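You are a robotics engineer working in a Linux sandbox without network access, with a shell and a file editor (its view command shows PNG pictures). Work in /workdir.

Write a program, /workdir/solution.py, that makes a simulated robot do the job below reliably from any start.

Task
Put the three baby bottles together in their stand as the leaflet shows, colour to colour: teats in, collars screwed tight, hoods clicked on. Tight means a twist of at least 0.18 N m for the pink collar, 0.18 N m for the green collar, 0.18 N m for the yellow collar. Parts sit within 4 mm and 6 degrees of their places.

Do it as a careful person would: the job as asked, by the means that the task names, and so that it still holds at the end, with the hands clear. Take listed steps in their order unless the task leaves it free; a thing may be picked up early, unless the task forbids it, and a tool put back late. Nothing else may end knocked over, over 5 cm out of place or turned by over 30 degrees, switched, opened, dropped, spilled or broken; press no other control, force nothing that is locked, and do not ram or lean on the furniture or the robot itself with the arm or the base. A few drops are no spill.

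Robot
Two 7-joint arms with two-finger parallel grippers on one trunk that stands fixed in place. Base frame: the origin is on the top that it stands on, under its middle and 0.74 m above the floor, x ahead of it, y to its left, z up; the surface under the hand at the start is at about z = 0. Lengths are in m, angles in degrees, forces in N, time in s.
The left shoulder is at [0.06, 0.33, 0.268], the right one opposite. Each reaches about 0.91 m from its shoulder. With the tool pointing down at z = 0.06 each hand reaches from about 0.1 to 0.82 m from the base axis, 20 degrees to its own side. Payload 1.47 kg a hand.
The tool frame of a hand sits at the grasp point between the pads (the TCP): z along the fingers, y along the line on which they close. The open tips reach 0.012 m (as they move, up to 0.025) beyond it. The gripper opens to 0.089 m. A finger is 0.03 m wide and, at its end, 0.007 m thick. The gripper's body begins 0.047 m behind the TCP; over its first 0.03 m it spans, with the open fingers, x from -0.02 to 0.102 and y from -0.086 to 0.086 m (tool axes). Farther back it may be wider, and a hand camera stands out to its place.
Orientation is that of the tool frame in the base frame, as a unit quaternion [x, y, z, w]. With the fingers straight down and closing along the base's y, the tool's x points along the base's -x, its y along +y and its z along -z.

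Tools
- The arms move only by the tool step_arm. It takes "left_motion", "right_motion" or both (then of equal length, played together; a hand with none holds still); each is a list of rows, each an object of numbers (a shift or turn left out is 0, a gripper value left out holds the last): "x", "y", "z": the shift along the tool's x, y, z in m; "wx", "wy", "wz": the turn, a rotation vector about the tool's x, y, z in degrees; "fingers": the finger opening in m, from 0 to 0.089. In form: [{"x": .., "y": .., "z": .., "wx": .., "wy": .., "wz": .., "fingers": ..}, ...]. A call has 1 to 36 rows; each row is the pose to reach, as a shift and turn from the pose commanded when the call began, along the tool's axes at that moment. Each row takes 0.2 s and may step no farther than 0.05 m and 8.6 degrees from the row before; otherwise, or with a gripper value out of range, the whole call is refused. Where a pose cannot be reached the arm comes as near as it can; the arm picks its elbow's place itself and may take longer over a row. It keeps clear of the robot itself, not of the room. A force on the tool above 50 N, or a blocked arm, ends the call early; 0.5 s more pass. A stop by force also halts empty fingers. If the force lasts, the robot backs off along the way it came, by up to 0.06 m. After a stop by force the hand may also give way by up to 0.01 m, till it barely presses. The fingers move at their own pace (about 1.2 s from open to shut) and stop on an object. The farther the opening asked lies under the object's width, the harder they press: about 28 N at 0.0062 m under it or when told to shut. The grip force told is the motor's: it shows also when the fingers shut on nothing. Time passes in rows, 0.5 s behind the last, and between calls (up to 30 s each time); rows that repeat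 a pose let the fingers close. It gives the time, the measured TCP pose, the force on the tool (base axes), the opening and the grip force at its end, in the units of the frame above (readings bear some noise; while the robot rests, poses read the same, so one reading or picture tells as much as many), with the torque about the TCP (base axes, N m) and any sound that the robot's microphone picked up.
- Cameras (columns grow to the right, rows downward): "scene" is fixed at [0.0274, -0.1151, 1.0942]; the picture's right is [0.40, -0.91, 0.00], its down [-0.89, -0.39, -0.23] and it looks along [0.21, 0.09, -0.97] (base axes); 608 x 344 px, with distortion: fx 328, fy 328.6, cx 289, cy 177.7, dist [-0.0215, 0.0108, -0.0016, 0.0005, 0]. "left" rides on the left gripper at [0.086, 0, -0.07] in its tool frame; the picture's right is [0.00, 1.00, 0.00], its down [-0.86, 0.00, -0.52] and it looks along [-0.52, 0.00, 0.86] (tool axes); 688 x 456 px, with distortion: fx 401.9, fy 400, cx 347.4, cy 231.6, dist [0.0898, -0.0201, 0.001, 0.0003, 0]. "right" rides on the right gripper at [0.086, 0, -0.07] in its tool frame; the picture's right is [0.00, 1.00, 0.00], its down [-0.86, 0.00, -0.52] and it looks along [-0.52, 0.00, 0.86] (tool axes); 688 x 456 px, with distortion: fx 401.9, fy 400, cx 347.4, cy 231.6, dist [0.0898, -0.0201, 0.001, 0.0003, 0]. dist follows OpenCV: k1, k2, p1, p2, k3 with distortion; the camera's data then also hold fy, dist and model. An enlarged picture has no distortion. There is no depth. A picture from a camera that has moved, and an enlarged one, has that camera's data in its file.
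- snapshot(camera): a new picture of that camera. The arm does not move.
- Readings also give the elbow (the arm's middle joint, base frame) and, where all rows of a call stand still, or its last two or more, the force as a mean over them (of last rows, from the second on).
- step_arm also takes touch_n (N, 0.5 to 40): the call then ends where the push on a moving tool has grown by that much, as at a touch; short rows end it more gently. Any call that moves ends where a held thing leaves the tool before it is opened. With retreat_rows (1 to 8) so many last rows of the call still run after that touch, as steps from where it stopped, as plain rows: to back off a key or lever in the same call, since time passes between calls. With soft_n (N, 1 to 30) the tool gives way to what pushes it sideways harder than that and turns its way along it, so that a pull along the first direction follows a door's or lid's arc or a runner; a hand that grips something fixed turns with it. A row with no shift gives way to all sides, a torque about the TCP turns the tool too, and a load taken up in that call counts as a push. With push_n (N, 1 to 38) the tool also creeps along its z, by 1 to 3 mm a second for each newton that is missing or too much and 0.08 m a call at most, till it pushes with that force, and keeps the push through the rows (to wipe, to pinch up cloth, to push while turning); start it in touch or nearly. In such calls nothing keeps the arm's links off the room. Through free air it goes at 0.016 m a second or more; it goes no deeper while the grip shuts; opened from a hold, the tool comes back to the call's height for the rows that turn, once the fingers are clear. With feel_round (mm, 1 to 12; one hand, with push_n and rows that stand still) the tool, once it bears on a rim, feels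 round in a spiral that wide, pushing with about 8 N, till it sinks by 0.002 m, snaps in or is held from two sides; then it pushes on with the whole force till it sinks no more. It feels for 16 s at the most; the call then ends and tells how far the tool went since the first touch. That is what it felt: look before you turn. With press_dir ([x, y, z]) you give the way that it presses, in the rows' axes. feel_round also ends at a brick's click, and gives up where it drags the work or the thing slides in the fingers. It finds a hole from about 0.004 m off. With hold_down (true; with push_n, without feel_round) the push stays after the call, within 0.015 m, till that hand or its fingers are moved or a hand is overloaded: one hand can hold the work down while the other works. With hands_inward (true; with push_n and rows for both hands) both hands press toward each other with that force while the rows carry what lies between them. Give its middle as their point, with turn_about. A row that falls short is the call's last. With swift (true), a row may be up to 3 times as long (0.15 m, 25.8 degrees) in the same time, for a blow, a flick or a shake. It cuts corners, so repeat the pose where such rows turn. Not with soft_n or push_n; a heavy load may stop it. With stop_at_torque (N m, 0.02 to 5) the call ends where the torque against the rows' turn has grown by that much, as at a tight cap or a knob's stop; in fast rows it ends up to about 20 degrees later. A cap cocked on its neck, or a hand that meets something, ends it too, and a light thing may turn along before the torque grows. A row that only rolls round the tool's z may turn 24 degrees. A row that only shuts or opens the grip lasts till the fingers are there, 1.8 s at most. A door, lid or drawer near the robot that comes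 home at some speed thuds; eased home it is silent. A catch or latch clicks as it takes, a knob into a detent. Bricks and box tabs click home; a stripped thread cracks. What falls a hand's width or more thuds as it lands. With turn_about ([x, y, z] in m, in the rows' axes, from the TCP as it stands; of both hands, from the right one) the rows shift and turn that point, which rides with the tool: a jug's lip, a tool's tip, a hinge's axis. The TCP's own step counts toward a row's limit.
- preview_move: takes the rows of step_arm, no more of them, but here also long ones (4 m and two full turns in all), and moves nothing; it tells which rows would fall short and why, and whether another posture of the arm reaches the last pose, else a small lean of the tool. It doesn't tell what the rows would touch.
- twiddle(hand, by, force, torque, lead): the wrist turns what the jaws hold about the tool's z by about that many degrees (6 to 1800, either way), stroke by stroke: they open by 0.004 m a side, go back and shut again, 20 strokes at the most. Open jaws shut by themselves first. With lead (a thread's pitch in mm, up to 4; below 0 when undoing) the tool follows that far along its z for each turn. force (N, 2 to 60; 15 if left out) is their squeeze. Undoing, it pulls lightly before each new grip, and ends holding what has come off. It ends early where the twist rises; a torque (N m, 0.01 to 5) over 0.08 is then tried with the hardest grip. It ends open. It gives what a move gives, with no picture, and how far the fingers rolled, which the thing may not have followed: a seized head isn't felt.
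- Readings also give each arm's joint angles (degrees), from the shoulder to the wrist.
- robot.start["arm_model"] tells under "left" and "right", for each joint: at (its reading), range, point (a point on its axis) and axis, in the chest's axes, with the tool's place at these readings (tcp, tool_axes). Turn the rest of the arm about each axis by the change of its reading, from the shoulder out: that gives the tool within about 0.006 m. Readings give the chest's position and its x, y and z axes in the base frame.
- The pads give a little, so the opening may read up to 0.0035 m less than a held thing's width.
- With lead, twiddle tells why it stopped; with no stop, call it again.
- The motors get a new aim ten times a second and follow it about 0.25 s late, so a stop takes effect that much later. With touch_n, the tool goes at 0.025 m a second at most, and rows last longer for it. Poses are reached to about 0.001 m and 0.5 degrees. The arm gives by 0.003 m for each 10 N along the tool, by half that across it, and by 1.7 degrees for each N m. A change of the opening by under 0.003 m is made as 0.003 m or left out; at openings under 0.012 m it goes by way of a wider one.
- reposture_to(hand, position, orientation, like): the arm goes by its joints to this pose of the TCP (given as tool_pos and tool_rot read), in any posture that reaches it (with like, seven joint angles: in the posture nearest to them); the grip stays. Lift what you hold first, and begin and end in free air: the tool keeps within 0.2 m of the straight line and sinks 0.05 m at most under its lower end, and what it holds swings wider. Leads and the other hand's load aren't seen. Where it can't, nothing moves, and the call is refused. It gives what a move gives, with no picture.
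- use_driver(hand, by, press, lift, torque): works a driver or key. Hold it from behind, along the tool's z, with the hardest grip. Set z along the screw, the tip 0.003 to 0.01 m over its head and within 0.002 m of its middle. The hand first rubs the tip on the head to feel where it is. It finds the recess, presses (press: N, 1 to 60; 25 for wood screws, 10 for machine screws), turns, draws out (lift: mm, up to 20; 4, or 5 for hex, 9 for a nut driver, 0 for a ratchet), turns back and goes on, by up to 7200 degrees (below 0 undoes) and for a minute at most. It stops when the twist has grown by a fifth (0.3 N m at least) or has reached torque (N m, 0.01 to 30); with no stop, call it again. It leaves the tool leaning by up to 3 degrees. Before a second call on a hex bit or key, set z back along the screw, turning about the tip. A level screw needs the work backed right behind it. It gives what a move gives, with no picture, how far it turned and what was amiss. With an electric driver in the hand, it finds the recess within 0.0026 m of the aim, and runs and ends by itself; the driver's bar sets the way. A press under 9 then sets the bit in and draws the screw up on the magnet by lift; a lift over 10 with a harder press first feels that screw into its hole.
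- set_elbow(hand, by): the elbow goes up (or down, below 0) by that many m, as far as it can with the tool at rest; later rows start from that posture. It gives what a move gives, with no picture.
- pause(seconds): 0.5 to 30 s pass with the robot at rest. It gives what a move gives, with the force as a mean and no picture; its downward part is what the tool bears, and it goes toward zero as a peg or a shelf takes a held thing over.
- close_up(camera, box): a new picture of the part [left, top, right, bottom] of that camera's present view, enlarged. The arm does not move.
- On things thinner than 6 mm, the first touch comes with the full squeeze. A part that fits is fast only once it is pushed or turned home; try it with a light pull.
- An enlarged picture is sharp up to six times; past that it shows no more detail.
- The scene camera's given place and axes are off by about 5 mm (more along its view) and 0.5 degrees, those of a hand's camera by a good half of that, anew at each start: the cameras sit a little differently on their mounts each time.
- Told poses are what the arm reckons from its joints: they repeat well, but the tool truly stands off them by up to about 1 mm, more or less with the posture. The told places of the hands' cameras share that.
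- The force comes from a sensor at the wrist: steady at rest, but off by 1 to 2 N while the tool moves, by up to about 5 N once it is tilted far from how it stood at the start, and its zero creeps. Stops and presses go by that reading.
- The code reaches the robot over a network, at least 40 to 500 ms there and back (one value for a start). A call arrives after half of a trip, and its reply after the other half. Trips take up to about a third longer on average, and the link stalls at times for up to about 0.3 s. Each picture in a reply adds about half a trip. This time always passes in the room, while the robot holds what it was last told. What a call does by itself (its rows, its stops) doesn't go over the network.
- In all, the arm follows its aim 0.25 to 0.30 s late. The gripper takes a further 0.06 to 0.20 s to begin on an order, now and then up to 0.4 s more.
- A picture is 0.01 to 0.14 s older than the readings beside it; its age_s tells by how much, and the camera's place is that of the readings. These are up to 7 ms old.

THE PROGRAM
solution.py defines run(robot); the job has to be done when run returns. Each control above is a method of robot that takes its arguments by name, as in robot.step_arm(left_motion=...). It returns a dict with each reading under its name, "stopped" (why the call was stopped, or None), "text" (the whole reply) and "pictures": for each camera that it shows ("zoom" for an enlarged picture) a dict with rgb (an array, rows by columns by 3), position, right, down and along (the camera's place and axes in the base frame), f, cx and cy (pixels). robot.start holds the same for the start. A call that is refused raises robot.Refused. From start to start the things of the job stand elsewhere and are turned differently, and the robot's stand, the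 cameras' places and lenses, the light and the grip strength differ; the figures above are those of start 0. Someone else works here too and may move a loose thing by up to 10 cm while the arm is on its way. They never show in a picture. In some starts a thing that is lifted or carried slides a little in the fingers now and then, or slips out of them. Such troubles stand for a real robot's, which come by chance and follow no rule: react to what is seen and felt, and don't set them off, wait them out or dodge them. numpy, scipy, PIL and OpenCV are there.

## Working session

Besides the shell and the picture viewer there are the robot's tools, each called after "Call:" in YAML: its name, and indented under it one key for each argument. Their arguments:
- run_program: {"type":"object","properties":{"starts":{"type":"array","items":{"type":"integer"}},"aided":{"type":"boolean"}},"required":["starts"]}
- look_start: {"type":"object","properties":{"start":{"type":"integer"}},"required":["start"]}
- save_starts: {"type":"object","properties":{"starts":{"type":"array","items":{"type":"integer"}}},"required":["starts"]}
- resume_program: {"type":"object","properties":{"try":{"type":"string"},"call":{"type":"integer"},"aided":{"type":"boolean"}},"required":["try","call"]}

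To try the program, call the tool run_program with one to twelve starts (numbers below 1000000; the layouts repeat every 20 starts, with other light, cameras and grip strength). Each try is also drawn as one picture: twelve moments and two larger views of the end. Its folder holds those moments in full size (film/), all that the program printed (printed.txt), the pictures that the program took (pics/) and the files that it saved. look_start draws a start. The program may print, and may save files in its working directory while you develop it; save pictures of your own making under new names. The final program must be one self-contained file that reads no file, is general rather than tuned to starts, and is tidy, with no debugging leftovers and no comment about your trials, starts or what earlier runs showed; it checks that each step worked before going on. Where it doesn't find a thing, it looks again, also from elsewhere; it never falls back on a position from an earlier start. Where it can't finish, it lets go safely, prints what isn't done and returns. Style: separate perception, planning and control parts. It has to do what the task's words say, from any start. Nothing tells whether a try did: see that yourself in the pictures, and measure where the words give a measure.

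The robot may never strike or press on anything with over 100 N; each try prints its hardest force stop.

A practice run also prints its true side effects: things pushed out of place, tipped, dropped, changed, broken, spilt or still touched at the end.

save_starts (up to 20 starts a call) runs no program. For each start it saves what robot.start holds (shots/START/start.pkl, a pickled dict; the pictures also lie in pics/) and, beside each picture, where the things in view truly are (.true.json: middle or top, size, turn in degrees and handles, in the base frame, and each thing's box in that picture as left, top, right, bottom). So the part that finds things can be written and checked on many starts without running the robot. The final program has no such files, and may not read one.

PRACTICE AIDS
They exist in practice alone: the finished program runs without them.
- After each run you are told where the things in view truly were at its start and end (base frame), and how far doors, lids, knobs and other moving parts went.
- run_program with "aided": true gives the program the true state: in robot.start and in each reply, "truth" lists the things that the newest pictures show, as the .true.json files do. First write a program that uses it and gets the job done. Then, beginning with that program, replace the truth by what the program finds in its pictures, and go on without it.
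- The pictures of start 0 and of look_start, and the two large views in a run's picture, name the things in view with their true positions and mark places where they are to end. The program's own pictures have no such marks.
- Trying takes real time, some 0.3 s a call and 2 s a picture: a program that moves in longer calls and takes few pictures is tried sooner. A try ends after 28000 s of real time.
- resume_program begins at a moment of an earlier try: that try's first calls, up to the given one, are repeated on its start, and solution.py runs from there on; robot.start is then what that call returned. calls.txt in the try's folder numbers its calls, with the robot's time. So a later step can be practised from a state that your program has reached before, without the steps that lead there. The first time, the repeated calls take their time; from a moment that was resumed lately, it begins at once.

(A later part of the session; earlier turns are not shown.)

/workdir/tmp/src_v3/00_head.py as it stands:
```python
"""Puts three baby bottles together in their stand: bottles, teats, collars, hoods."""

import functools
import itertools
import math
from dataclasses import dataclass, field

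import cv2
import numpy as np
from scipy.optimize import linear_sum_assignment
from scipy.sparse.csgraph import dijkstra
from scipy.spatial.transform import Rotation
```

```bash
cd /workdir; cat src/00_head.py src/20_kinematics.py src/30_world.py src/35_solids.py
```

```text
"""Puts three baby bottles together in their stand: bottles, teats, collars, hoods."""

import collections
import contextlib
import copy
import functools
import itertools
import math
from dataclasses import dataclass, field

import cv2
import numpy as np
from scipy.optimize import linear_sum_assignment
from scipy.sparse.csgraph import dijkstra
from scipy.spatial.transform import Rotation

# ----------------------------------------------------------------------------
# Geometry and kinematics
# ----------------------------------------------------------------------------

UP = np.array([0.0, 0.0, 1.0])


def unit(v):
    return v / np.maximum(np.linalg.norm(v, axis=-1, keepdims=True), 1e-12)


def wrap(degrees):
    return (degrees + 180.0) % 360.0 - 180.0


def heading(degrees):
    return np.array([math.cos(math.radians(degrees)), math.sin(math.radians(degrees)), 0.0])


def bearing(v):
    return math.degrees(math.atan2(v[1], v[0]))


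def at_height(p, z):
    return np.array([p[0], p[1], z])


def flat_distance(a, b):
    return math.hypot(a[0] - b[0], a[1] - b[1])


def turns(axis, radians):
    """Rotation matrices about one axis, one for each angle."""
    k = np.array([[0, -axis[2], axis[1]], [axis[2], 0, -axis[0]], [-axis[1], axis[0], 0]])
    a = np.asarray(radians, float)[..., None, None]
    return np.eye(3) + np.sin(a) * k + (1 - np.cos(a)) * (k @ k)


def rotation(vector):
    return Rotation.from_rotvec(vector).as_matrix()


def rotation_vector(matrix):
    return Rotation.from_matrix(matrix).as_rotvec()


def frame_at(position, axes=np.eye(3)):
    frame = np.eye(4)
    frame[:3, :3], frame[:3, 3] = axes, position
    return frame


def axes_along(z):
    """Some right-handed axes whose third is `z`."""
    x = unit(np.cross((0.0, 1.0, 0.0) if abs(z[1]) < 0.9 else (1.0, 0.0, 0.0), z))
    return np.stack([x, np.cross(z, x), z], 1)


def tool_axes(yaw, tilt=0.0):
    """Fingers down, camera looking toward `yaw`; `tilt` swings the fingers that way too."""
    return turns(UP, math.radians(yaw)) @ turns((0, 1, 0), math.radians(180.0 - tilt))


def yaw_of(axes):
    return bearing(axes[:, 1]) - 90.0


def tip_reach(opening):
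    """How far the finger tips reach beyond the TCP; they move on an arc."""
    return math.sqrt(0.055 ** 2 - (opening / 2 - 0.009) ** 2) - 0.030


class Kinematics:
    """One arm: ball shoulder, elbow, and a wrist whose last axis is set off to one side."""

    def __init__(self, model, chest):
        self.low, self.high = np.array(model["range"], float).T
        self.points = np.array(model["point"], float) + chest
        self.axes = unit(np.array(model["axis"], float))
        self.tool = np.eye(4)
        self.tool[:3, :3] = Rotation.from_matrix(np.array(model["tool_axes"]).T).as_matrix()
        self.tool[:3, 3] = np.array(model["tcp"]) + chest
        straight = self.links(-np.array(model["at"]))[0]
        self.points = np.einsum("jab,jb->ja", straight[:7, :3, :3], self.points) + straight[:7, :3, 3]
        self.axes = np.einsum("jab,jb->ja", straight[:7, :3, :3], self.axes)
        self.tool = straight[7]
        self.shoulder, self.elbow, self.wrist = self.points[1], self.points[3], self.points[5]

    def links(self, joints):
        """For each posture, the motions of the seven links from the straight arm, then the tool's frame."""
        angles = np.radians(np.atleast_2d(joints))
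        frames = np.empty((len(angles), 8, 4, 4))
        frame, step = np.eye(4), np.tile(np.eye(4), (len(angles), 1, 1))
        for j in range(7):
            step[:, :3, :3] = turns(self.axes[j], angles[:, j])
            step[:, :3, 3] = self.points[j] - step[:, :3, :3] @ self.points[j]
            frame = frames[:, j] = frame @ step
        frames[:, 7] = frame @ self.tool
        return frames

    def pose(self, joints):
        frame = self.links(joints)[0, 7]
        return frame[:3, 3], frame[:3, :3]

    def solve(self, position, axes, step=3.0):
        """All postures for a tool pose; the last joint is sampled, starting where the arm lies in one plane."""
        in_plane = (bearing(position - self.shoulder) + 180.0 - yaw_of(axes)) * np.sign(self.axes[6, 2])
        q7 = np.radians(wrap(in_plane + np.arange(0.0, 360.0, step)))
        last = axes @ self.tool[:3, :3].T
        link6 = last @ turns(self.axes[6], -q7)
        wrist = position + last @ (self.points[6] - self.tool[:3, 3]) + link6 @ (self.wrist - self.points[6])
        span = wrist - self.shoulder
        upper, fore = self.elbow - self.shoulder, self.wrist - self.elbow
        a, b = upper @ fore, upper @ np.cross(self.axes[3], fore)
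        cosine = ((span ** 2).sum(1) - upper @ upper - fore @ fore) / 2 / math.hypot(a, b)
        q4 = math.atan2(b, a) + np.arccos(np.clip(cosine, -1, 1))
        bend = turns(self.axes[3], q4)
        line0, line = unit(upper + bend @ fore), unit(span)
        forearm0 = bend @ self.axes[4]
        along = (forearm0 * line0).sum(1, keepdims=True)
        across0 = forearm0 - along * line0
        axis6 = link6 @ self.axes[5]
        lean = (axis6 * line).sum(1, keepdims=True)
        e1 = unit(axis6 - lean * line)
        swivel = -along * lean / np.maximum(np.linalg.norm(across0, axis=1, keepdims=True)
                                            * np.sqrt(np.maximum(1 - lean ** 2, 0)), 1e-9)
        valid = (np.abs(cosine) < 1) & (np.abs(swivel[:, 0]) < 1)
        frame0 = np.stack([line0, unit(across0), np.cross(line0, unit(across0))], 2)
        signs = np.sign(self.axes[[0, 2, 4], 2])
        found = []
        for side in (1, -1):
            across = swivel * e1 + side * np.sqrt(np.maximum(1 - swivel ** 2, 0)) * np.cross(line, e1)
            link3 = np.stack([line, across, np.cross(line, across)], 2) @ frame0.transpose(0, 2, 1)
            rest = (link3 @ bend).transpose(0, 2, 1) @ link6
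            q5 = np.arctan2(-rest[:, 0, 1], rest[:, 1, 1]) * signs[2]
            q6 = np.arctan2(-rest[:, 2, 0], rest[:, 2, 2])
            for flip in (1, -1):
                q1 = np.arctan2(flip * link3[:, 1, 2], flip * link3[:, 0, 2]) * signs[0]
                q2 = flip * np.arccos(np.clip(link3[:, 2, 2], -1, 1))
                q3 = np.arctan2(flip * link3[:, 2, 1], -flip * link3[:, 2, 0]) * signs[1]
                found.append(np.degrees(np.stack([q1, q2, q3, q4, q5, q6, q7], 1))[valid])
        found = np.concatenate(found)
        return found[self.room(found) > 1.0]

    def room(self, joints):
        """Degrees left to the nearest joint limit."""
        return np.minimum(joints - self.low, self.high - joints).min(-1)

    def follow(self, joints, position, axes):
        """The posture for a nearby tool pose with the least joint motion, or None."""
        joints = np.array(joints, float)
        for _ in range(12):
            frames = self.links(joints)[0]
            tcp = frames[7, :3, 3]
            error = np.r_[position - tcp, 0.3 * rotation_vector(axes @ frames[7, :3, :3].T)]
            if np.linalg.norm(error) < 3e-4:
                return joints if self.room(joints) > 0.5 else None
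            joint_axes = np.einsum("jab,jb->ja", frames[:7, :3, :3], self.axes)
            points = np.einsum("jab,jb->ja", frames[:7, :3, :3], self.points) + frames[:7, :3, 3]
            jacobian = np.r_[np.cross(joint_axes, tcp - points).T, 0.3 * joint_axes.T]
            change = np.degrees(jacobian.T @ np.linalg.solve(jacobian @ jacobian.T + 1e-5 * np.eye(6), error))
            joints += change * min(1.0, 20.0 / np.abs(change).max())
        return None



# ----------------------------------------------------------------------------
# The things of the job
# ----------------------------------------------------------------------------

SIDES = ("left", "right")
COLOURS = ("pink", "green", "yellow")
ORDER = ("bottle", "teat", "collar", "hood")


@dataclass(frozen=True)
class Shape:
    """A turned part. Heights count from its foot, but `seat` and `entry` from the table."""
    pieces: tuple          # convex pieces, each a row of (radius, height)
    rings: tuple = ()      # circles (radius, height) that show inside its outline from above
    foot_rings: tuple = ()  # and those that show from below
    width: float = 0.0     # between the pads
    grip: float = 0.0      # how low the pads reach
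    squeeze: float = 0.0   # the opening asked for to hold it
    seat: float = 0.0      # its foot when it has been set in its place
    entry: float = 0.0     # its foot when it first meets what is there
    waist: float = 0.0     # where it is taken when it has fallen over
    falls: tuple = ()      # pairs of a tilt at which it can lie and the tilt at which to let go of it from there

    @property
    def radius(self):
        return max(r for piece in self.pieces for r, _ in piece)

    @property
    def height(self):
        return max(h for piece in self.pieces for _, h in piece)


SHAPES = {
    "bottle": Shape((((0.0258, 0.0), (0.0261, 0.0836), (0.0246, 0.0903), (0.0180, 0.0997)),
                     ((0.0180, 0.0990), (0.0164, 0.1120))),
                    rings=((0.0164, 0.112), (0.0145, 0.112)), width=0.051, grip=0.057, seat=0.008, entry=0.040,
                    waist=0.060, falls=((90, 0),)),
    "teat": Shape((((0.0172, 0.0035), (0.0172, 0.0060)),
                   ((0.0129, 0.0), (0.0133, 0.0126), (0.0114, 0.0168), (0.0061, 0.0242)),
                   ((0.0055, 0.0250), (0.0058, 0.0345), (0.0037, 0.0371))),
                  width=0.022, grip=0.008, squeeze=0.017, seat=0.116, entry=0.120, waist=0.012, falls=((111, 21),)),
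    "collar": Shape((((0.0254, 0.0), (0.0254, 0.0094)), ((0.0210, 0.0094), (0.0208, 0.0160), (0.0200, 0.0168))),
                    rings=((0.0137, 0.0168), (0.0200, 0.0168)), width=0.050, grip=0.002, seat=0.113, entry=0.124,
                    foot_rings=((0.0254, 0.0), (0.019, 0.0)), waist=0.005, falls=((90, 0), (180, 65))),
    "hood": Shape((((0.0248, 0.0), (0.0243, 0.0295), (0.0200, 0.0395), (0.0136, 0.0442)),),
                  width=0.049, grip=0.012, seat=0.120, entry=0.126,
                  foot_rings=((0.0248, 0.0),), waist=0.018, falls=((90, 0), (180, 90))),
    "cup": Shape((((0.0302, 0.006), (0.0302, 0.0395)),), rings=((0.0272, 0.040),)),
}
TABLE = ((-0.05, 0.85), (-0.8, 0.8))
CUP_SPACING = 0.090
PLATE = np.array([0.270, 0.084, 0.006])
LEAFLET = np.array([0.420, 0.193, 0.265])
THREAD_PITCH = 0.003
SCREWED_DOWN = 0.1085
TWIST_NEEDED = 0.18


@dataclass(eq=False)
class Part:
    kind: str
    colour: str
    foot: np.ndarray
    axis: np.ndarray = field(default_factory=UP.copy)
    fast: bool = False    # screwed tight or clicked on

    @property
    def shape(self):
        return SHAPES[self.kind]

    @property
    def middle(self):
        return self.foot + self.axis * self.shape.height / 2

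    @property
    def tilt(self):
        return math.degrees(math.acos(np.clip(self.axis[2], -1.0, 1.0)))

    @property
    def upright(self):
        return self.tilt < 20.0

    @property
    def lowest(self):
        radii, heights = np.concatenate(self.shape.pieces).T
        return self.foot[2] + (heights * self.axis[2] - radii * math.hypot(*self.axis[:2])).min()

    def moved(self, frame):
        return Part(self.kind, self.colour, frame[:3, :3] @ self.foot + frame[:3, 3], frame[:3, :3] @ self.axis)

    def __str__(self):
        return "teat" if self.kind == "teat" else f"{self.colour} {self.kind}"


def resting(kind, tilt=0.0, yaw=0.0):
    """A part that rests on the table with its middle over the origin."""
    part = Part(kind, "", np.zeros(3), math.sin(math.radians(tilt)) * heading(yaw) + math.cos(math.radians(tilt)) * UP)
    return part.moved(frame_at(at_height(-part.middle, -part.lowest)))


def motion(before, after):
    """The shift along the table and the turn on it that lead a part from one place to another."""
    turn = bearing(after.axis) - bearing(before.axis) if abs(before.axis[2]) < 0.9 else 0.0
    return frame_at(after.middle, turns(UP, math.radians(turn))) @ frame_at(-before.middle)


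def overlap(a, b):
    """Whether two parts are too near each other for both to be on the table."""
    cores = [[part.middle + k * part.axis * max(part.shape.height / 2 - part.shape.radius, 0.0) for k in (-1, 0, 1)]
             for part in (a, b)]
    return min(flat_distance(p, q) for p, q in itertools.product(*cores)) < 0.75 * (a.shape.radius + b.shape.radius)


@dataclass
class World:
    """What is known of the table."""
    cups: dict = field(default_factory=dict)
    stacks: dict = field(default_factory=lambda: {colour: [] for colour in COLOURS})
    loose: list = field(default_factory=list)
    leaflet: np.ndarray = None    # a frame in the middle of its front foot, x pointing behind it

    def parts(self):
        return [*self.cups.values(), *itertools.chain(*self.stacks.values()), *self.loose]

    def steps_left(self):
        """What is still to do, in the leaflet's order, as (verb, kind, colour)."""
        steps = []
        for (level, kind), colour in itertools.product(enumerate(ORDER), COLOURS):
            stack = self.stacks[colour]
            if len(stack) <= level:
                steps.append(("fit", kind, colour))
            if kind in ("collar", "hood") and not (len(stack) > level and stack[level].fast):
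                steps.append(("fasten", kind, colour))
        return steps

    def unseen(self, kind):
        """The colours of the parts of that kind whose place is not known."""
        colours = ["beige"] * 3 if kind == "teat" else list(COLOURS)
        for part in self.parts():
            if part.kind == kind:
                colours.remove(part.colour)
        return colours

    def stand(self):
        """A frame in the middle of the stand, x along its row of cups."""
        feet = np.array([cup.foot for cup in self.cups.values()])
        row = max((a - b for a in feet for b in feet), key=np.linalg.norm)
        return frame_at(feet.mean(0), turns(UP, math.radians(bearing(row))))

    def seat(self, kind, colour):
        """Where the foot of that part belongs."""
        below = self.stacks[colour][-1] if self.stacks[colour] else self.cups[colour]
        return at_height(below.foot, SHAPES[kind].seat)


# ----------------------------------------------------------------------------
# Solids that stand for the robot and the things
# ----------------------------------------------------------------------------


@dataclass
class Solid:
    """A box, or a cylinder about its z, with edges rounded off by `skin`."""
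    frame: np.ndarray
    half: tuple
    skin: float = 0.0
    cylinder: bool = False

    @staticmethod
    def box(x, y, z):
        low, high = np.array([x, y, z]).T
        return Solid(frame_at((low + high) / 2), np.abs(high - low) / 2)

    @staticmethod
    def rod(a, b, radius):
        a, b = np.array(a, float), np.array(b, float)
        return Solid(frame_at((a + b) / 2, axes_along(unit(b - a))), (0, 0, np.linalg.norm(b - a) / 2), radius)

    @staticmethod
    def around(part):
        solids = []
        for piece in part.shape.pieces:
            radii, heights = np.array(piece).T
            middle = part.foot + part.axis * (heights.max() + heights.min()) / 2
            half = (radii.max(), radii.max(), np.ptp(heights) / 2)
            solids.append(Solid(frame_at(middle, axes_along(part.axis)), half, cylinder=True))
        return solids

    def moved(self, frame, margin=0.0):
        return Solid(frame @ self.frame, self.half, self.skin + margin, self.cylinder)

    def distance(self, points):
        local = np.abs((points - self.frame[:3, 3]) @ self.frame[:3, :3])
        if self.cylinder:
            local[..., 0], local[..., 1] = np.hypot(local[..., 0], local[..., 1]), 0.0
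        outside = local - self.half
        return np.linalg.norm(np.maximum(outside, 0), axis=-1) + np.minimum(outside.max(-1), 0) - self.skin

    def balls(self):
        """Rows of (x, y, z, radius) that stand for this solid when it moves."""
        if self.cylinder:
            r, _, h = self.half
            points = np.array([r * heading(a) + z * UP for a in range(0, 360, 30) for z in (-h, 0, h)])
        else:
            spacing = max(0.016, self.skin / 2)
            grid = [np.linspace(-h, h, math.ceil(2 * h / spacing) + 1) for h in self.half]
            points = np.array(list(itertools.product(*grid)))
            points = points[(np.abs(points) >= np.array(self.half) - 1e-9).sum(1) >= 2]
        return np.c_[points @ self.frame[:3, :3].T + self.frame[:3, 3], np.full(len(points), self.skin)]


def hand_solids(opening):
    """Fingers, gripper, camera and last link, in the tool frame."""
    tip, pad = tip_reach(opening), opening / 2
    solids = [Solid.box((-0.020, 0.020), (-0.052, 0.052), (-0.077, -0.047)),
              Solid.box((-0.038, 0.038), (-0.050, 0.050), (-0.150, -0.077)),
              Solid.box((-0.058, -0.038), (-0.020, 0.020), (-0.117, -0.080)),
              Solid.box((0.075, 0.105), (-0.013, 0.013), (-0.098, -0.064)),
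              Solid.rod((0.085, 0, -0.088), (0.033, 0, -0.122), 0.008),
              Solid.rod((0, -0.01, -0.170), (0, 0.02, -0.170), 0.038),
              Solid.rod((0, 0, -0.170), (0, 0, -0.255), 0.043)]
    for s in (1, -1):
        solids += [Solid.box((-0.015, 0.015), (s * pad, s * (pad + 0.007)), (tip - 0.012, tip)),
                   Solid.box((-0.015, 0.015), (s * pad, s * (pad + 0.013)), (tip - 0.070, tip - 0.012)),
                   Solid.box((-0.012, 0.012), (s * 0.05, s * (0.054 + 0.38 * opening)), (-0.090, -0.047))]
    return solids


@functools.lru_cache(maxsize=None)
def hand_balls(opening):
    return np.concatenate([solid.balls() for solid in hand_solids(opening)])


@functools.lru_cache(maxsize=None)
def link_solids(arm):
    """Pairs of (link, solid on the straight arm) from the shoulder to the wrist."""
    y = np.array([0.0, 1.0, 0.0])
    return [(0, Solid.rod(arm.shoulder - 0.05 * y, arm.shoulder + 0.05 * y, 0.055)),
            (2, Solid.rod(arm.shoulder + 0.05 * UP, arm.points[2], 0.070)),
            (3, Solid.rod(arm.elbow - 0.055 * y, arm.elbow + 0.055 * y, 0.055)),
            (3, Solid.rod(at_height(arm.wrist, arm.elbow[2] + 0.05), arm.wrist - 0.08 * UP, 0.062)),
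            (4, Solid.rod(arm.wrist - 0.045 * y, arm.wrist + 0.045 * y, 0.048)),
            (5, Solid.rod(arm.wrist, at_height(arm.points[6], arm.wrist[2]), 0.046))]
```

```bash
cd /workdir; cat src/40_pictures.py src/42_search.py src/45_eyes.py
```

```text
# ----------------------------------------------------------------------------
# Perception: pictures and the outlines of parts in them
# ----------------------------------------------------------------------------

DIRECTIONS = 12
OPPONENT = np.array([[0.3, 0.5, 0.2], [1.2, -1.2, 0.0], [0.5, 0.5, -1.0]], np.float32)
CIRCLE = np.array([heading(a) for a in np.arange(0.0, 360.0, 5.0)])


class View:
    """A picture of a hand camera, freed of distortion. `mount` corrects the camera's told place."""

    def __init__(self, picture, tool, opening, mount):
        self.tool, self.mount = tool, mount
        self.told = frame_at(picture["position"], np.array([picture[k] for k in ("right", "down", "along")]).T)
        self.focal = np.array([picture["f"], picture.get("fy", picture["f"])])
        self.centre = np.array([picture["cx"], picture["cy"]])
        lens = np.array([[self.focal[0], 0, self.centre[0]], [0, self.focal[1], self.centre[1]], [0, 0, 1]])
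        rgb = np.asarray(picture["rgb"], np.uint8)
        maps = cv2.initUndistortRectifyMap(lens, np.array(picture.get("dist", np.zeros(5)), float), None, lens,
                                           rgb.shape[1::-1], cv2.CV_32FC1)
        self.rgb = cv2.remap(rgb, *maps, cv2.INTER_CUBIC, borderMode=cv2.BORDER_REPLICATE)
        self.clear = cv2.remap(np.ones(rgb.shape[:2], np.uint8), *maps, cv2.INTER_NEAREST)
        self.clear[:3] = self.clear[-3:] = self.clear[:, :3] = self.clear[:, -3:] = 0
        for corners in finger_corners(opening):
            self.cover(corners @ tool[:3, :3].T + tool[:3, 3], 8)

    @property
    def frame(self):
        return self.told @ frame_at(self.mount[:3], rotation(self.mount[3:]))

    def project(self, points):
        frame = self.frame
        local = (points - frame[:3, 3]) @ frame[:3, :3]
        return local[..., :2] / np.maximum(local[..., 2:], 0.01) * self.focal + self.centre

    def pixel_size(self, point):
        return max((point - self.told[:3, 3]) @ self.told[:3, 2], 0.05) / self.focal[0]

    def cover(self, points, margin):
        """Marks what lies behind a convex body as out of sight."""
        hull = cv2.convexHull(np.clip(self.project(points), -5000, 5000).astype(np.int32))
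        cv2.fillConvexPoly(self.clear, hull, 0)
        cv2.polylines(self.clear, [hull], True, 0, 2 * margin)

    def hide(self, part):
        self.cover(circles(part, np.concatenate(part.shape.pieces)), 3)

    def cells(self, pixels):
        height, width = self.clear.shape
        return (np.clip(pixels[..., 1] + 0.5, 0, height - 1).astype(int),
                np.clip(pixels[..., 0] + 0.5, 0, width - 1).astype(int))

    def sees(self, pixels):
        return self.clear[self.cells(pixels)] > 0

    def shows(self, part):
        return self.sees(self.project(circles(part, part.shape.pieces[0]))).mean() > 0.15

    def channels(self):
        """Brightness and two colour differences, in parts of the brightness around."""
        channels = self.rgb.astype(np.float32) @ OPPONENT.T
        around = cv2.blur(cv2.blur(channels[..., 0], (41, 41)), (41, 41)) + 40.0
        channels[..., 0] = cv2.GaussianBlur(channels[..., 0], (0, 0), 0.8)
        channels[..., 1:] = cv2.GaussianBlur(channels[..., 1:], (0, 0), 1.2)
        return channels / around[..., None]

    def edges(self):
        """For each direction and pixel, how clearly an edge across that direction lies there or next to it."""
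        gx, gy = (cv2.Sobel(self.channels, cv2.CV_32F, *order, scale=1 / 8) for order in ((1, 0), (0, 1)))
        xx, yy, xy = (gx * gx).sum(2), (gy * gy).sum(2), (gx * gy).sum(2)
        maps = []
        for angle in np.arange(DIRECTIONS) * 2 * math.pi / DIRECTIONS:
            aligned = np.maximum((xx - yy) * math.cos(angle) + 2 * xy * math.sin(angle), 0) / (xx + yy + 1e-9)
            power = (xx + yy) * aligned ** 2
            maps.append(cv2.dilate(255 * aligned ** 2 * power / (power + 0.025 ** 2), None).astype(np.uint8))
        return np.array(maps)


def finger_corners(opening):
    """Corners of convex bodies, in the tool frame, that hide as much from the camera as the fingers do."""
    tip, pad = tip_reach(opening), opening / 2
    bodies = (((-0.015, 0.015), (pad, pad + 0.007), (tip - 0.07, tip)),
              ((-0.015, 0.015), (pad, pad + 0.013), (tip - 0.07, tip - 0.020)),
              ((-0.013, 0.013), (pad, pad + 0.05), (tip - 0.07, tip - 0.042)))
    return [np.array(list(itertools.product(*body))) * (1, s, 1) for body in bodies for s in (1, -1)]


def circles(part, profile):
    """Points on the circles (radius, height) about a part's axis."""
    radii, heights = np.array(profile).T[:, :, None, None]
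    return (part.foot + heights * part.axis + radii * (CIRCLE @ axes_along(part.axis).T)).reshape(-1, 3)


def outline(view, part, spacing):
    """Points on the edges that a part shows, so many pixels apart, and their normals in the picture."""
    shape, pieces = part.shape, len(part.shape.pieces)
    facing = [[ring] for rings, outward in ((shape.rings, part.axis), (shape.foot_rings, -part.axis)) for ring in rings
              if unit(view.told[:3, 3] - part.foot - ring[1] * part.axis) @ outward > 0.3]
    loops, borders = [], []
    for profile in (*shape.pieces, *facing):
        points = circles(part, profile)
        pixels = view.project(points)
        hull = cv2.convexHull(pixels.astype(np.float32), returnPoints=False)[:, 0]
        hull = np.r_[hull, hull[0]]
        sides = np.diff(pixels[hull], axis=0)
        normals = unit(sides[:, ::-1] * (1, -1))
        run = np.r_[0.0, np.cumsum(np.linalg.norm(sides, axis=1))]
        at = np.interp(np.arange(0.0, min(run[-1], 3000.0), spacing), run, np.arange(len(run)))
        k = np.minimum(at.astype(int), len(sides) - 1)
        loops.append((points[hull[k]] + (at - k)[:, None] * (points[hull[k + 1]] - points[hull[k]]), normals[k]))
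        borders.append((normals, (normals * pixels[hull[:-1]]).sum(1)))
    for k, (points, normals) in enumerate(loops[:pieces]):
        pixels, free = view.project(points), np.ones(len(points), bool)
        for others, offsets in borders[:k] + borders[k + 1:pieces]:
            free &= (pixels @ others.T - offsets).max(1) > 0.0
        loops[k] = points[free], normals[free]
    return tuple(np.concatenate(column) for column in zip(*loops))


def match(view, part, shifts):
    """For each shift of the part: how much of its outline shows as edges, and what share is in sight."""
    points, normals = outline(view, part, max(4.0, part.shape.radius / view.pixel_size(part.middle) / 5.0))
    direction = np.round(np.arctan2(normals[:, 1], normals[:, 0]) / math.pi * DIRECTIONS).astype(int) % DIRECTIONS
    rows, columns = view.cells(view.project(shifts[:, None] + points))
    seen = view.clear[rows, columns]
    count = seen.sum(1)
    return (view.edges[direction, rows, columns] * seen).sum(1) / 255.0 / np.maximum(count, 1), count / len(points)


def nearest_edges(view, part, reach):
    """Points of the outline, their normals, how many pixels farther out an edge lies, and its weight."""
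    points, normals = outline(view, part, 3.0)
    pixels = view.project(points)
    seen = view.sees(pixels - reach * normals) & view.sees(pixels + reach * normals)
    points, normals, pixels = points[seen], normals[seen], pixels[seen]
    if not len(points):
        return points, normals, np.zeros(0), np.zeros(0)
    steps = np.arange(-reach - 1.0, reach + 1.1, 0.5)
    probes = (pixels[:, None] + steps[:, None] * normals[:, None]).astype(np.float32)
    profiles = cv2.remap(view.channels, probes, None, cv2.INTER_CUBIC)
    strength = np.linalg.norm(profiles[:, 2:] - profiles[:, :-2], axis=2)
    before, here, after = strength[:, :-2], strength[:, 1:-1], strength[:, 2:]
    peaks = np.where((here >= before) & (here > after), here, 0.0)
    rows, k = np.arange(len(points)), (peaks * np.exp(-(steps[2:-2] / reach) ** 2)).argmax(1)
    bend = np.minimum(before - 2 * here + after, -1e-6)[rows, k]
    offsets = steps[2:-2][k] + 0.25 * np.clip((before - after)[rows, k] / bend, -1, 1)
    return points, normals, offsets, peaks[rows, k] ** 2 / (peaks[rows, k] ** 2 + 0.02 ** 2)


ON_TABLE = np.array([0.01, 0.01, 1e-6, 1e-6, 1e-6, 0.2])
MOUNT_PLAY = np.array([0.002, 0.002, 0.005, 0.005, 0.005, 0.005])


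def fit(views, parts, play=ON_TABLE, axes=np.eye(3), mount=None, reaches=(5.0, 4.0, 3.0, 3.0, 2.0)):
    """Moves the parts, and the camera's mount if given, till the outlines lie on the pictures' edges.

    `play` tells how far a part may shift along and turn about `axes`.
    """
    prior = np.concatenate([play] * len(parts) + [MOUNT_PLAY]) ** -2.0
    moved = np.zeros(len(prior))
    if mount is not None:
        moved[-6:] = mount
    for reach in reaches:
        normal, pull = np.diag(prior), -prior * moved
        for view, (k, part) in itertools.product(views, enumerate(parts)):
            if not view.shows(part):
                continue
            points, normals, offsets, weights = nearest_edges(view, part, reach)
            frame = view.frame
            local = (points - frame[:3, 3]) @ frame[:3, :3]
            slope = normals * view.focal / local[:, 2:]
            slope = np.c_[slope, -(slope * local[:, :2]).sum(1) / local[:, 2]]
            shift = slope @ frame[:3, :3].T
            rows = np.c_[shift @ axes, np.cross(points - part.middle, shift) @ axes,
                         np.c_[slope, np.cross(local, slope)] * -float(view.mount is mount)]
            weights = 0.25 * weights / (1.0 + (offsets / (0.3 * reach)) ** 2)
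            index = np.r_[6 * k:6 * k + 6, -6:0]
            normal[np.ix_(index, index)] += rows.T @ (weights[:, None] * rows)
            pull[index] += rows.T @ (weights * offsets)
        step = np.linalg.solve(normal, pull)
        moved += step
        for part, twist in zip(parts, step.reshape(-1, 2, 3) @ axes.T):
            middle, part.axis = part.middle + twist[0], rotation(twist[1]) @ part.axis
            part.foot = middle - part.axis * part.shape.height / 2
        if mount is not None:
            mount += step[-6:]


# ----------------------------------------------------------------------------
# Perception: searching the table
# ----------------------------------------------------------------------------

TILE = 16
NEUTRAL_TINT = np.array([0.03, 0.18])
TINTS = {"pink": (0.87, -0.5), "green": (-0.95, -0.3), "yellow": (0.1, 1.0), "beige": (0.0, 0.0)}


def table_grid(x_range, y_range, cell):
    x, y = np.meshgrid(np.arange(*x_range, cell), np.arange(*y_range, cell), indexing="ij")
    return np.stack([x, y, np.zeros_like(x)], 2)


def match_grid(view, part, grid):
    """`match` for the part shifted to each point of a grid, as a score and the weight that it deserves."""
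    score, seen = np.zeros((2, *grid.shape[:2]), np.float32)
    for i, j in itertools.product(range(0, grid.shape[0], TILE), range(0, grid.shape[1], TILE)):
        tile = np.s_[i:i + TILE, j:j + TILE]
        if view.sees(view.project(grid[tile][::5, ::5] + part.middle)).any():
            middle = grid[tile].mean((0, 1))
            found = match(view, part.moved(frame_at(middle)), grid[tile].reshape(-1, 3) - middle)
            score[tile], seen[tile] = np.reshape(found, (2, *grid[tile].shape[:2]))
    return score, np.clip((seen - 0.35) / 0.5, 0.0, 1.0)


def pooled_match(views, part, grid, slack):
    """The mean score over the views; each view may be off by `slack` cells."""
    total, weight = np.zeros((2, *grid.shape[:2]), np.float32)
    for view in views:
        score, seen = match_grid(view, part, grid)
        total += seen * cv2.dilate(score * (seen > 0), np.ones((2 * slack + 1, 2 * slack + 1), np.uint8))
        weight += seen
    return cv2.GaussianBlur(total / (weight + 0.3), (0, 0), 0.5 + slack / 2)


def peaks(scores, least, count):
    """The cells of the highest separate peaks."""
    highest = (scores >= cv2.dilate(scores, np.ones((11, 11), np.uint8))) & (scores > least)
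    return sorted(map(tuple, np.argwhere(highest)), key=lambda cell: -scores[cell])[:count]



def leaflet_points(across, up):
    """Points on the leaflet's sloping face, in its own frame."""
    return np.outer(across, (0, 1, 0)) + np.outer(up, unit(LEAFLET[[1, 0, 2]] * (1, 0, 1)))


def find_leaflet(views):
    """The frame at which the leaflet's border runs between the most unlike colours."""
    half, along = LEAFLET[0] / 2, np.linspace(0.02, 0.25, 12)
    across = np.r_[np.linspace(-0.95, 0.95, 24) * half, np.full(12, half), np.full(12, -half)]
    border = leaflet_points(across, np.r_[np.zeros(24), along, along])
    outward = leaflet_points(np.repeat((0, 1, -1), (24, 12, 12)), np.repeat((-1, 0), 24))
    place, yaw = np.array([0.58, 0.0, 0.0]), 0.0
    for spread, swing, step in (((0.2, 0.45), 30.0, 0.012), ((0.03, 0.03), 6.0, 0.004)):
        shifts = place + table_grid((-spread[0], spread[0]), (-spread[1], spread[1]), step).reshape(-1, 3)
        best = -1.0
        for turn in yaw + np.arange(-swing, swing + 0.1, 250.0 * step):
            probes = np.array([border - step * outward, border + step * outward]) @ turns(UP, math.radians(turn)).T
            total, count = np.zeros((2, len(shifts), len(border)))
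            for view in views:
                inner, outer = (view.cells(view.project(shifts[:, None] + points)) for points in probes)
                seen = view.clear[inner] * view.clear[outer]
                change = view.channels[inner] - view.channels[outer]
                total += seen * np.clip(change[..., 0], -0.1, 0.25)
                count += seen
            scores = (total / (count + 0.3)).mean(1)
            if scores.max() > best:
                best, place, found = scores.max(), shifts[scores.argmax()], turn
        yaw = found
    return frame_at(place, turns(UP, math.radians(yaw)))


def nearby(spread):
    return table_grid((-spread, spread + 1e-6), (-spread, spread + 1e-6), 0.001).reshape(-1, 3)


def agreement(views, part, slack=0.0):
    """How much of the part's outline shows as edges, over all views that have it in sight."""
    total = weight = 0.0
    for view in views:
        scores, seen = match(view, part, nearby(slack))
        share = np.clip((seen.min() - 0.25) / 0.5, 0.0, 1.0)
        total, weight = total + share * scores.max(), weight + share
    return total / max(weight, 0.3)


def follow(view, part, shifts, play=ON_TABLE, axes=np.eye(3)):
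    """The part as it shows after one of these small shifts, and how well it shows."""
    scores, seen = match(view, part, shifts)
    found = part.moved(frame_at(shifts[np.argmax(scores * (seen > 0.1) - 5.0 * np.linalg.norm(shifts, axis=1))]))
    fit([view], [found], play, axes, reaches=(6.0, 5.0, 4.0, 3.0, 3.0, 2.0))
    scores, seen = match(view, found, np.zeros((1, 3)))
    return found, scores[0] * (seen[0] > 0.1)


def tint(views, part):
    """The part's colour as red against green, and both against blue."""
    inside = circles(part, [(0.85 * r, h) for r, h in part.shape.pieces[0]])
    pixels = np.concatenate([view.rgb[view.cells(at[view.sees(at)])] for view in views for at in [view.project(inside)]])
    unclipped = pixels.max(1) < 250
    if unclipped.sum() > 30:
        pixels = pixels[unclipped]
    red, green, blue = np.log(pixels.T + 10.0)
    return np.median([red - green, (red + green) / 2 - blue], axis=1) if len(pixels) else NEUTRAL_TINT


def name_colours(views, parts, colours):
    """Gives parts of one kind the colours that suit them best, each colour once."""
    tints = np.array([tint(views, part) for part in parts]).reshape(-1, 2) - NEUTRAL_TINT
    for k, c in zip(*linear_sum_assignment(tints @ np.array([TINTS[c] for c in colours]).T, maximize=True)):
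        parts[k].colour = colours[c]


def has_its_colour(views, part):
    seen = tint(views, part) - NEUTRAL_TINT
    return part.kind == "teat" or part.colour == max(COLOURS, key=lambda colour: seen @ TINTS[colour])

# ----------------------------------------------------------------------------
# Perception: what the hand cameras tell about the table
# ----------------------------------------------------------------------------

CELL = 0.0025
PLAUSIBLE = 0.45
CONVINCING = 0.6
CERTAIN = 0.75
IN_HAND = np.array([0.001, 0.0004, 0.002, 0.003, 0.04, 0.003])


class Eyes:
    """Keeps the world up to date from the pictures of the hand cameras."""

    def __init__(self, world, bases):
        self.world, self.bases = world, bases
        self.mounts = {side: np.zeros(6) for side in SIDES}
        self.gripped = None    # how the held part showed when it was last looked at

    def view(self, arm):
        return View(arm.picture(), arm.pose, arm.opening, self.mounts[arm.side])

    def calibrate(self, views):
        """Finds how the cameras sit on the hands, from views of the same things with the hands turned."""
        for mount in self.mounts.values():
            own = [view for view in views if view.mount is mount]
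            parts = [part for part in self.world.parts() if sum(view.shows(part) for view in own) >= 2]
            fit(own, parts, mount=mount, reaches=(12.0, 10.0, 8.0, 6.0, 5.0, 4.0, 3.0, 3.0, 2.0))
        fit(views, self.world.parts(), reaches=(8.0, 5.0, 3.0, 2.0))

    def find_stand(self, views):
        grid = table_grid(*TABLE, CELL)
        scores = pooled_match(views, Part("cup", "", np.zeros(3)), grid, 2)
        offsets = np.array([[k * CUP_SPACING * heading(a) for k in (-1, 0, 1)] for a in range(180)])
        rows = np.concatenate([grid[cell] + offsets for cell in peaks(scores, 0.0, 12)])
        cells = np.clip(np.round((rows - grid[0, 0])[..., :2] / CELL), 0, np.array(scores.shape) - 1).astype(int)
        cups = [Part("cup", "", foot) for foot in rows[scores[cells[..., 0], cells[..., 1]].sum(1).argmax()]]
        fit(views, cups)
        if np.mean([agreement(views, cup, 0.002) for cup in cups]) > CONVINCING:
            name_colours(views, cups, COLOURS)
            self.world.cups = {cup.colour: cup for cup in cups}

    def is_free(self, part, others):
        """Whether the part could stand there."""
        x, y, _ = part.moved(np.linalg.inv(self.world.leaflet)).middle
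        return not (x > 0.0 and abs(y) < LEAFLET[0] / 2
                    or any(flat_distance(part.middle, base) < 0.07 for base in self.bases)
                    or any(overlap(part, other) for other in others))

    def sightings(self, views, templates, grid, slack, others):
        """Free places where something like one of the templates shows, as (score, part)."""
        scores = np.array([pooled_match(views, template, grid, slack) for template in templates])
        found = []
        for cell in peaks(scores.max(0), CONVINCING - 0.25, 24):
            part = templates[scores[(..., *cell)].argmax()].moved(frame_at(grid[cell]))
            if self.is_free(part, others):
                fit(views, [part], reaches=(7.0, 5.0, 4.0, 3.0, 3.0, 2.0))
                found.append((agreement(views, part, 0.002), part))
        return [(score, part) for score, part in found if score > CONVINCING]

    def candidates(self, views, kind, fallen):
        """Sightings of that kind of part, upright and, if asked, in each way that it can lie."""
        shape, others = SHAPES[kind], self.world.parts()
        found = self.sightings(views, [resting(kind)], table_grid(*TABLE, CELL), 2, others)
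        for tilt, _ in shape.falls if fallen else ():
            count = 1 if tilt == 180 else round(math.pi * max(shape.height, 0.036) / 0.005)
            templates = [resting(kind, tilt, yaw) for yaw in np.arange(count) * 360.0 / count]
            found += self.sightings(views, templates, table_grid(*TABLE, 0.0035), 1, others)
        return found

    def find_parts(self, views, fallen):
        """Looks all over the table for the parts whose place is not known; each spot gets one part at most."""
        world = self.world
        wanted = [kind for kind in ORDER for _ in world.unseen(kind)]
        seen = [hit for kind in dict.fromkeys(wanted) for hit in self.candidates(views, kind, fallen)]
        self.dbg=seen
        spots = []
        for score, part in sorted(seen, key=lambda hit: -hit[0]):
            spot = next((spot for spot in spots if overlap(part, next(iter(spot.values()))[1])), None)
            if spot is None:
                spots.append({part.kind: (score, part)})
            else:
                spot.setdefault(part.kind, (score, part))
        scores = np.array([[spot.get(kind, (0.0,))[0] for spot in spots] for kind in wanted], ndmin=2)
        found = [spots[s][wanted[w]][1] for w, s in zip(*linear_sum_assignment(scores, maximize=True)) if scores[w, s]]
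        for kind in dict.fromkeys(wanted):
            name_colours(views, [part for part in found if part.kind == kind], world.unseen(kind))
        world.loose += found

    def review(self, views):
        """Forgets the loose parts that are no longer where they were."""
        self.world.loose = [part for part in self.world.loose if agreement(views, part, 0.002) > CONVINCING]

    def locate(self, view, part):
        """Looks for a loose part, first where it was, then around; tells whether it was found."""
        found, score = follow(view, part, nearby(0.010))
        if score < CERTAIN:
            others = [other for other in self.world.parts() if other is not part]
            hits = self.sightings([view], [part], table_grid((-0.12, 0.12), (-0.12, 0.12), 0.0015), 1, others)
            hits = [hit for hit in hits if hit[0] > max(CERTAIN, score + 0.2) and has_its_colour([view], hit[1])]
            score, found = max(hits, key=lambda hit: hit[0], default=(score, found))
        if score > PLAUSIBLE:
            part.foot, part.axis = found.foot, found.axis
        return score > PLAUSIBLE

    @staticmethod
    def in_hand(view, held):
        """The held part as it shows, in the tool frame."""
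        part = held.moved(view.tool)
        found, _ = follow(view, part, np.outer(np.arange(-0.003, 0.010, 0.0005), -UP), IN_HAND, view.tool[:3, :3])
        return found.moved(np.linalg.inv(view.tool))

    def note_grip(self, view, held):
        self.gripped = self.in_hand(view, held)

    def locate_held(self, view, held):
        """Moves the held part in the tool frame by as much as it has slid since it was gripped."""
        before, now = self.gripped, self.in_hand(view, self.gripped)
        pixels = [view.project(circles(part.moved(view.tool), part.shape.pieces[0])) for part in (before, now)]
        if np.abs(pixels[1] - pixels[0])[view.sees(pixels[0]), 1].mean() > 1.8:
            held.foot = held.foot + now.foot - before.foot
            held.axis = unit(held.axis + (now.axis - before.axis) * (1, 0, 1))
            self.gripped = now
        held.foot[1] = now.foot[1]
        view.hide(held.moved(view.tool))

    def locate_top(self, view, colour, spread=0.008):
        """Looks for the uppermost thing of that colour's place; tells how far off it was, or None."""
        stack = self.world.stacks[colour] or [self.world.cups[colour]]
        found, score = follow(view, stack[-1], nearby(spread))
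        if score < PLAUSIBLE:
            return None
        shift = found.foot - stack[-1].foot
        for part in stack:
            part.foot = part.foot + shift
        return float(np.linalg.norm(shift))
```

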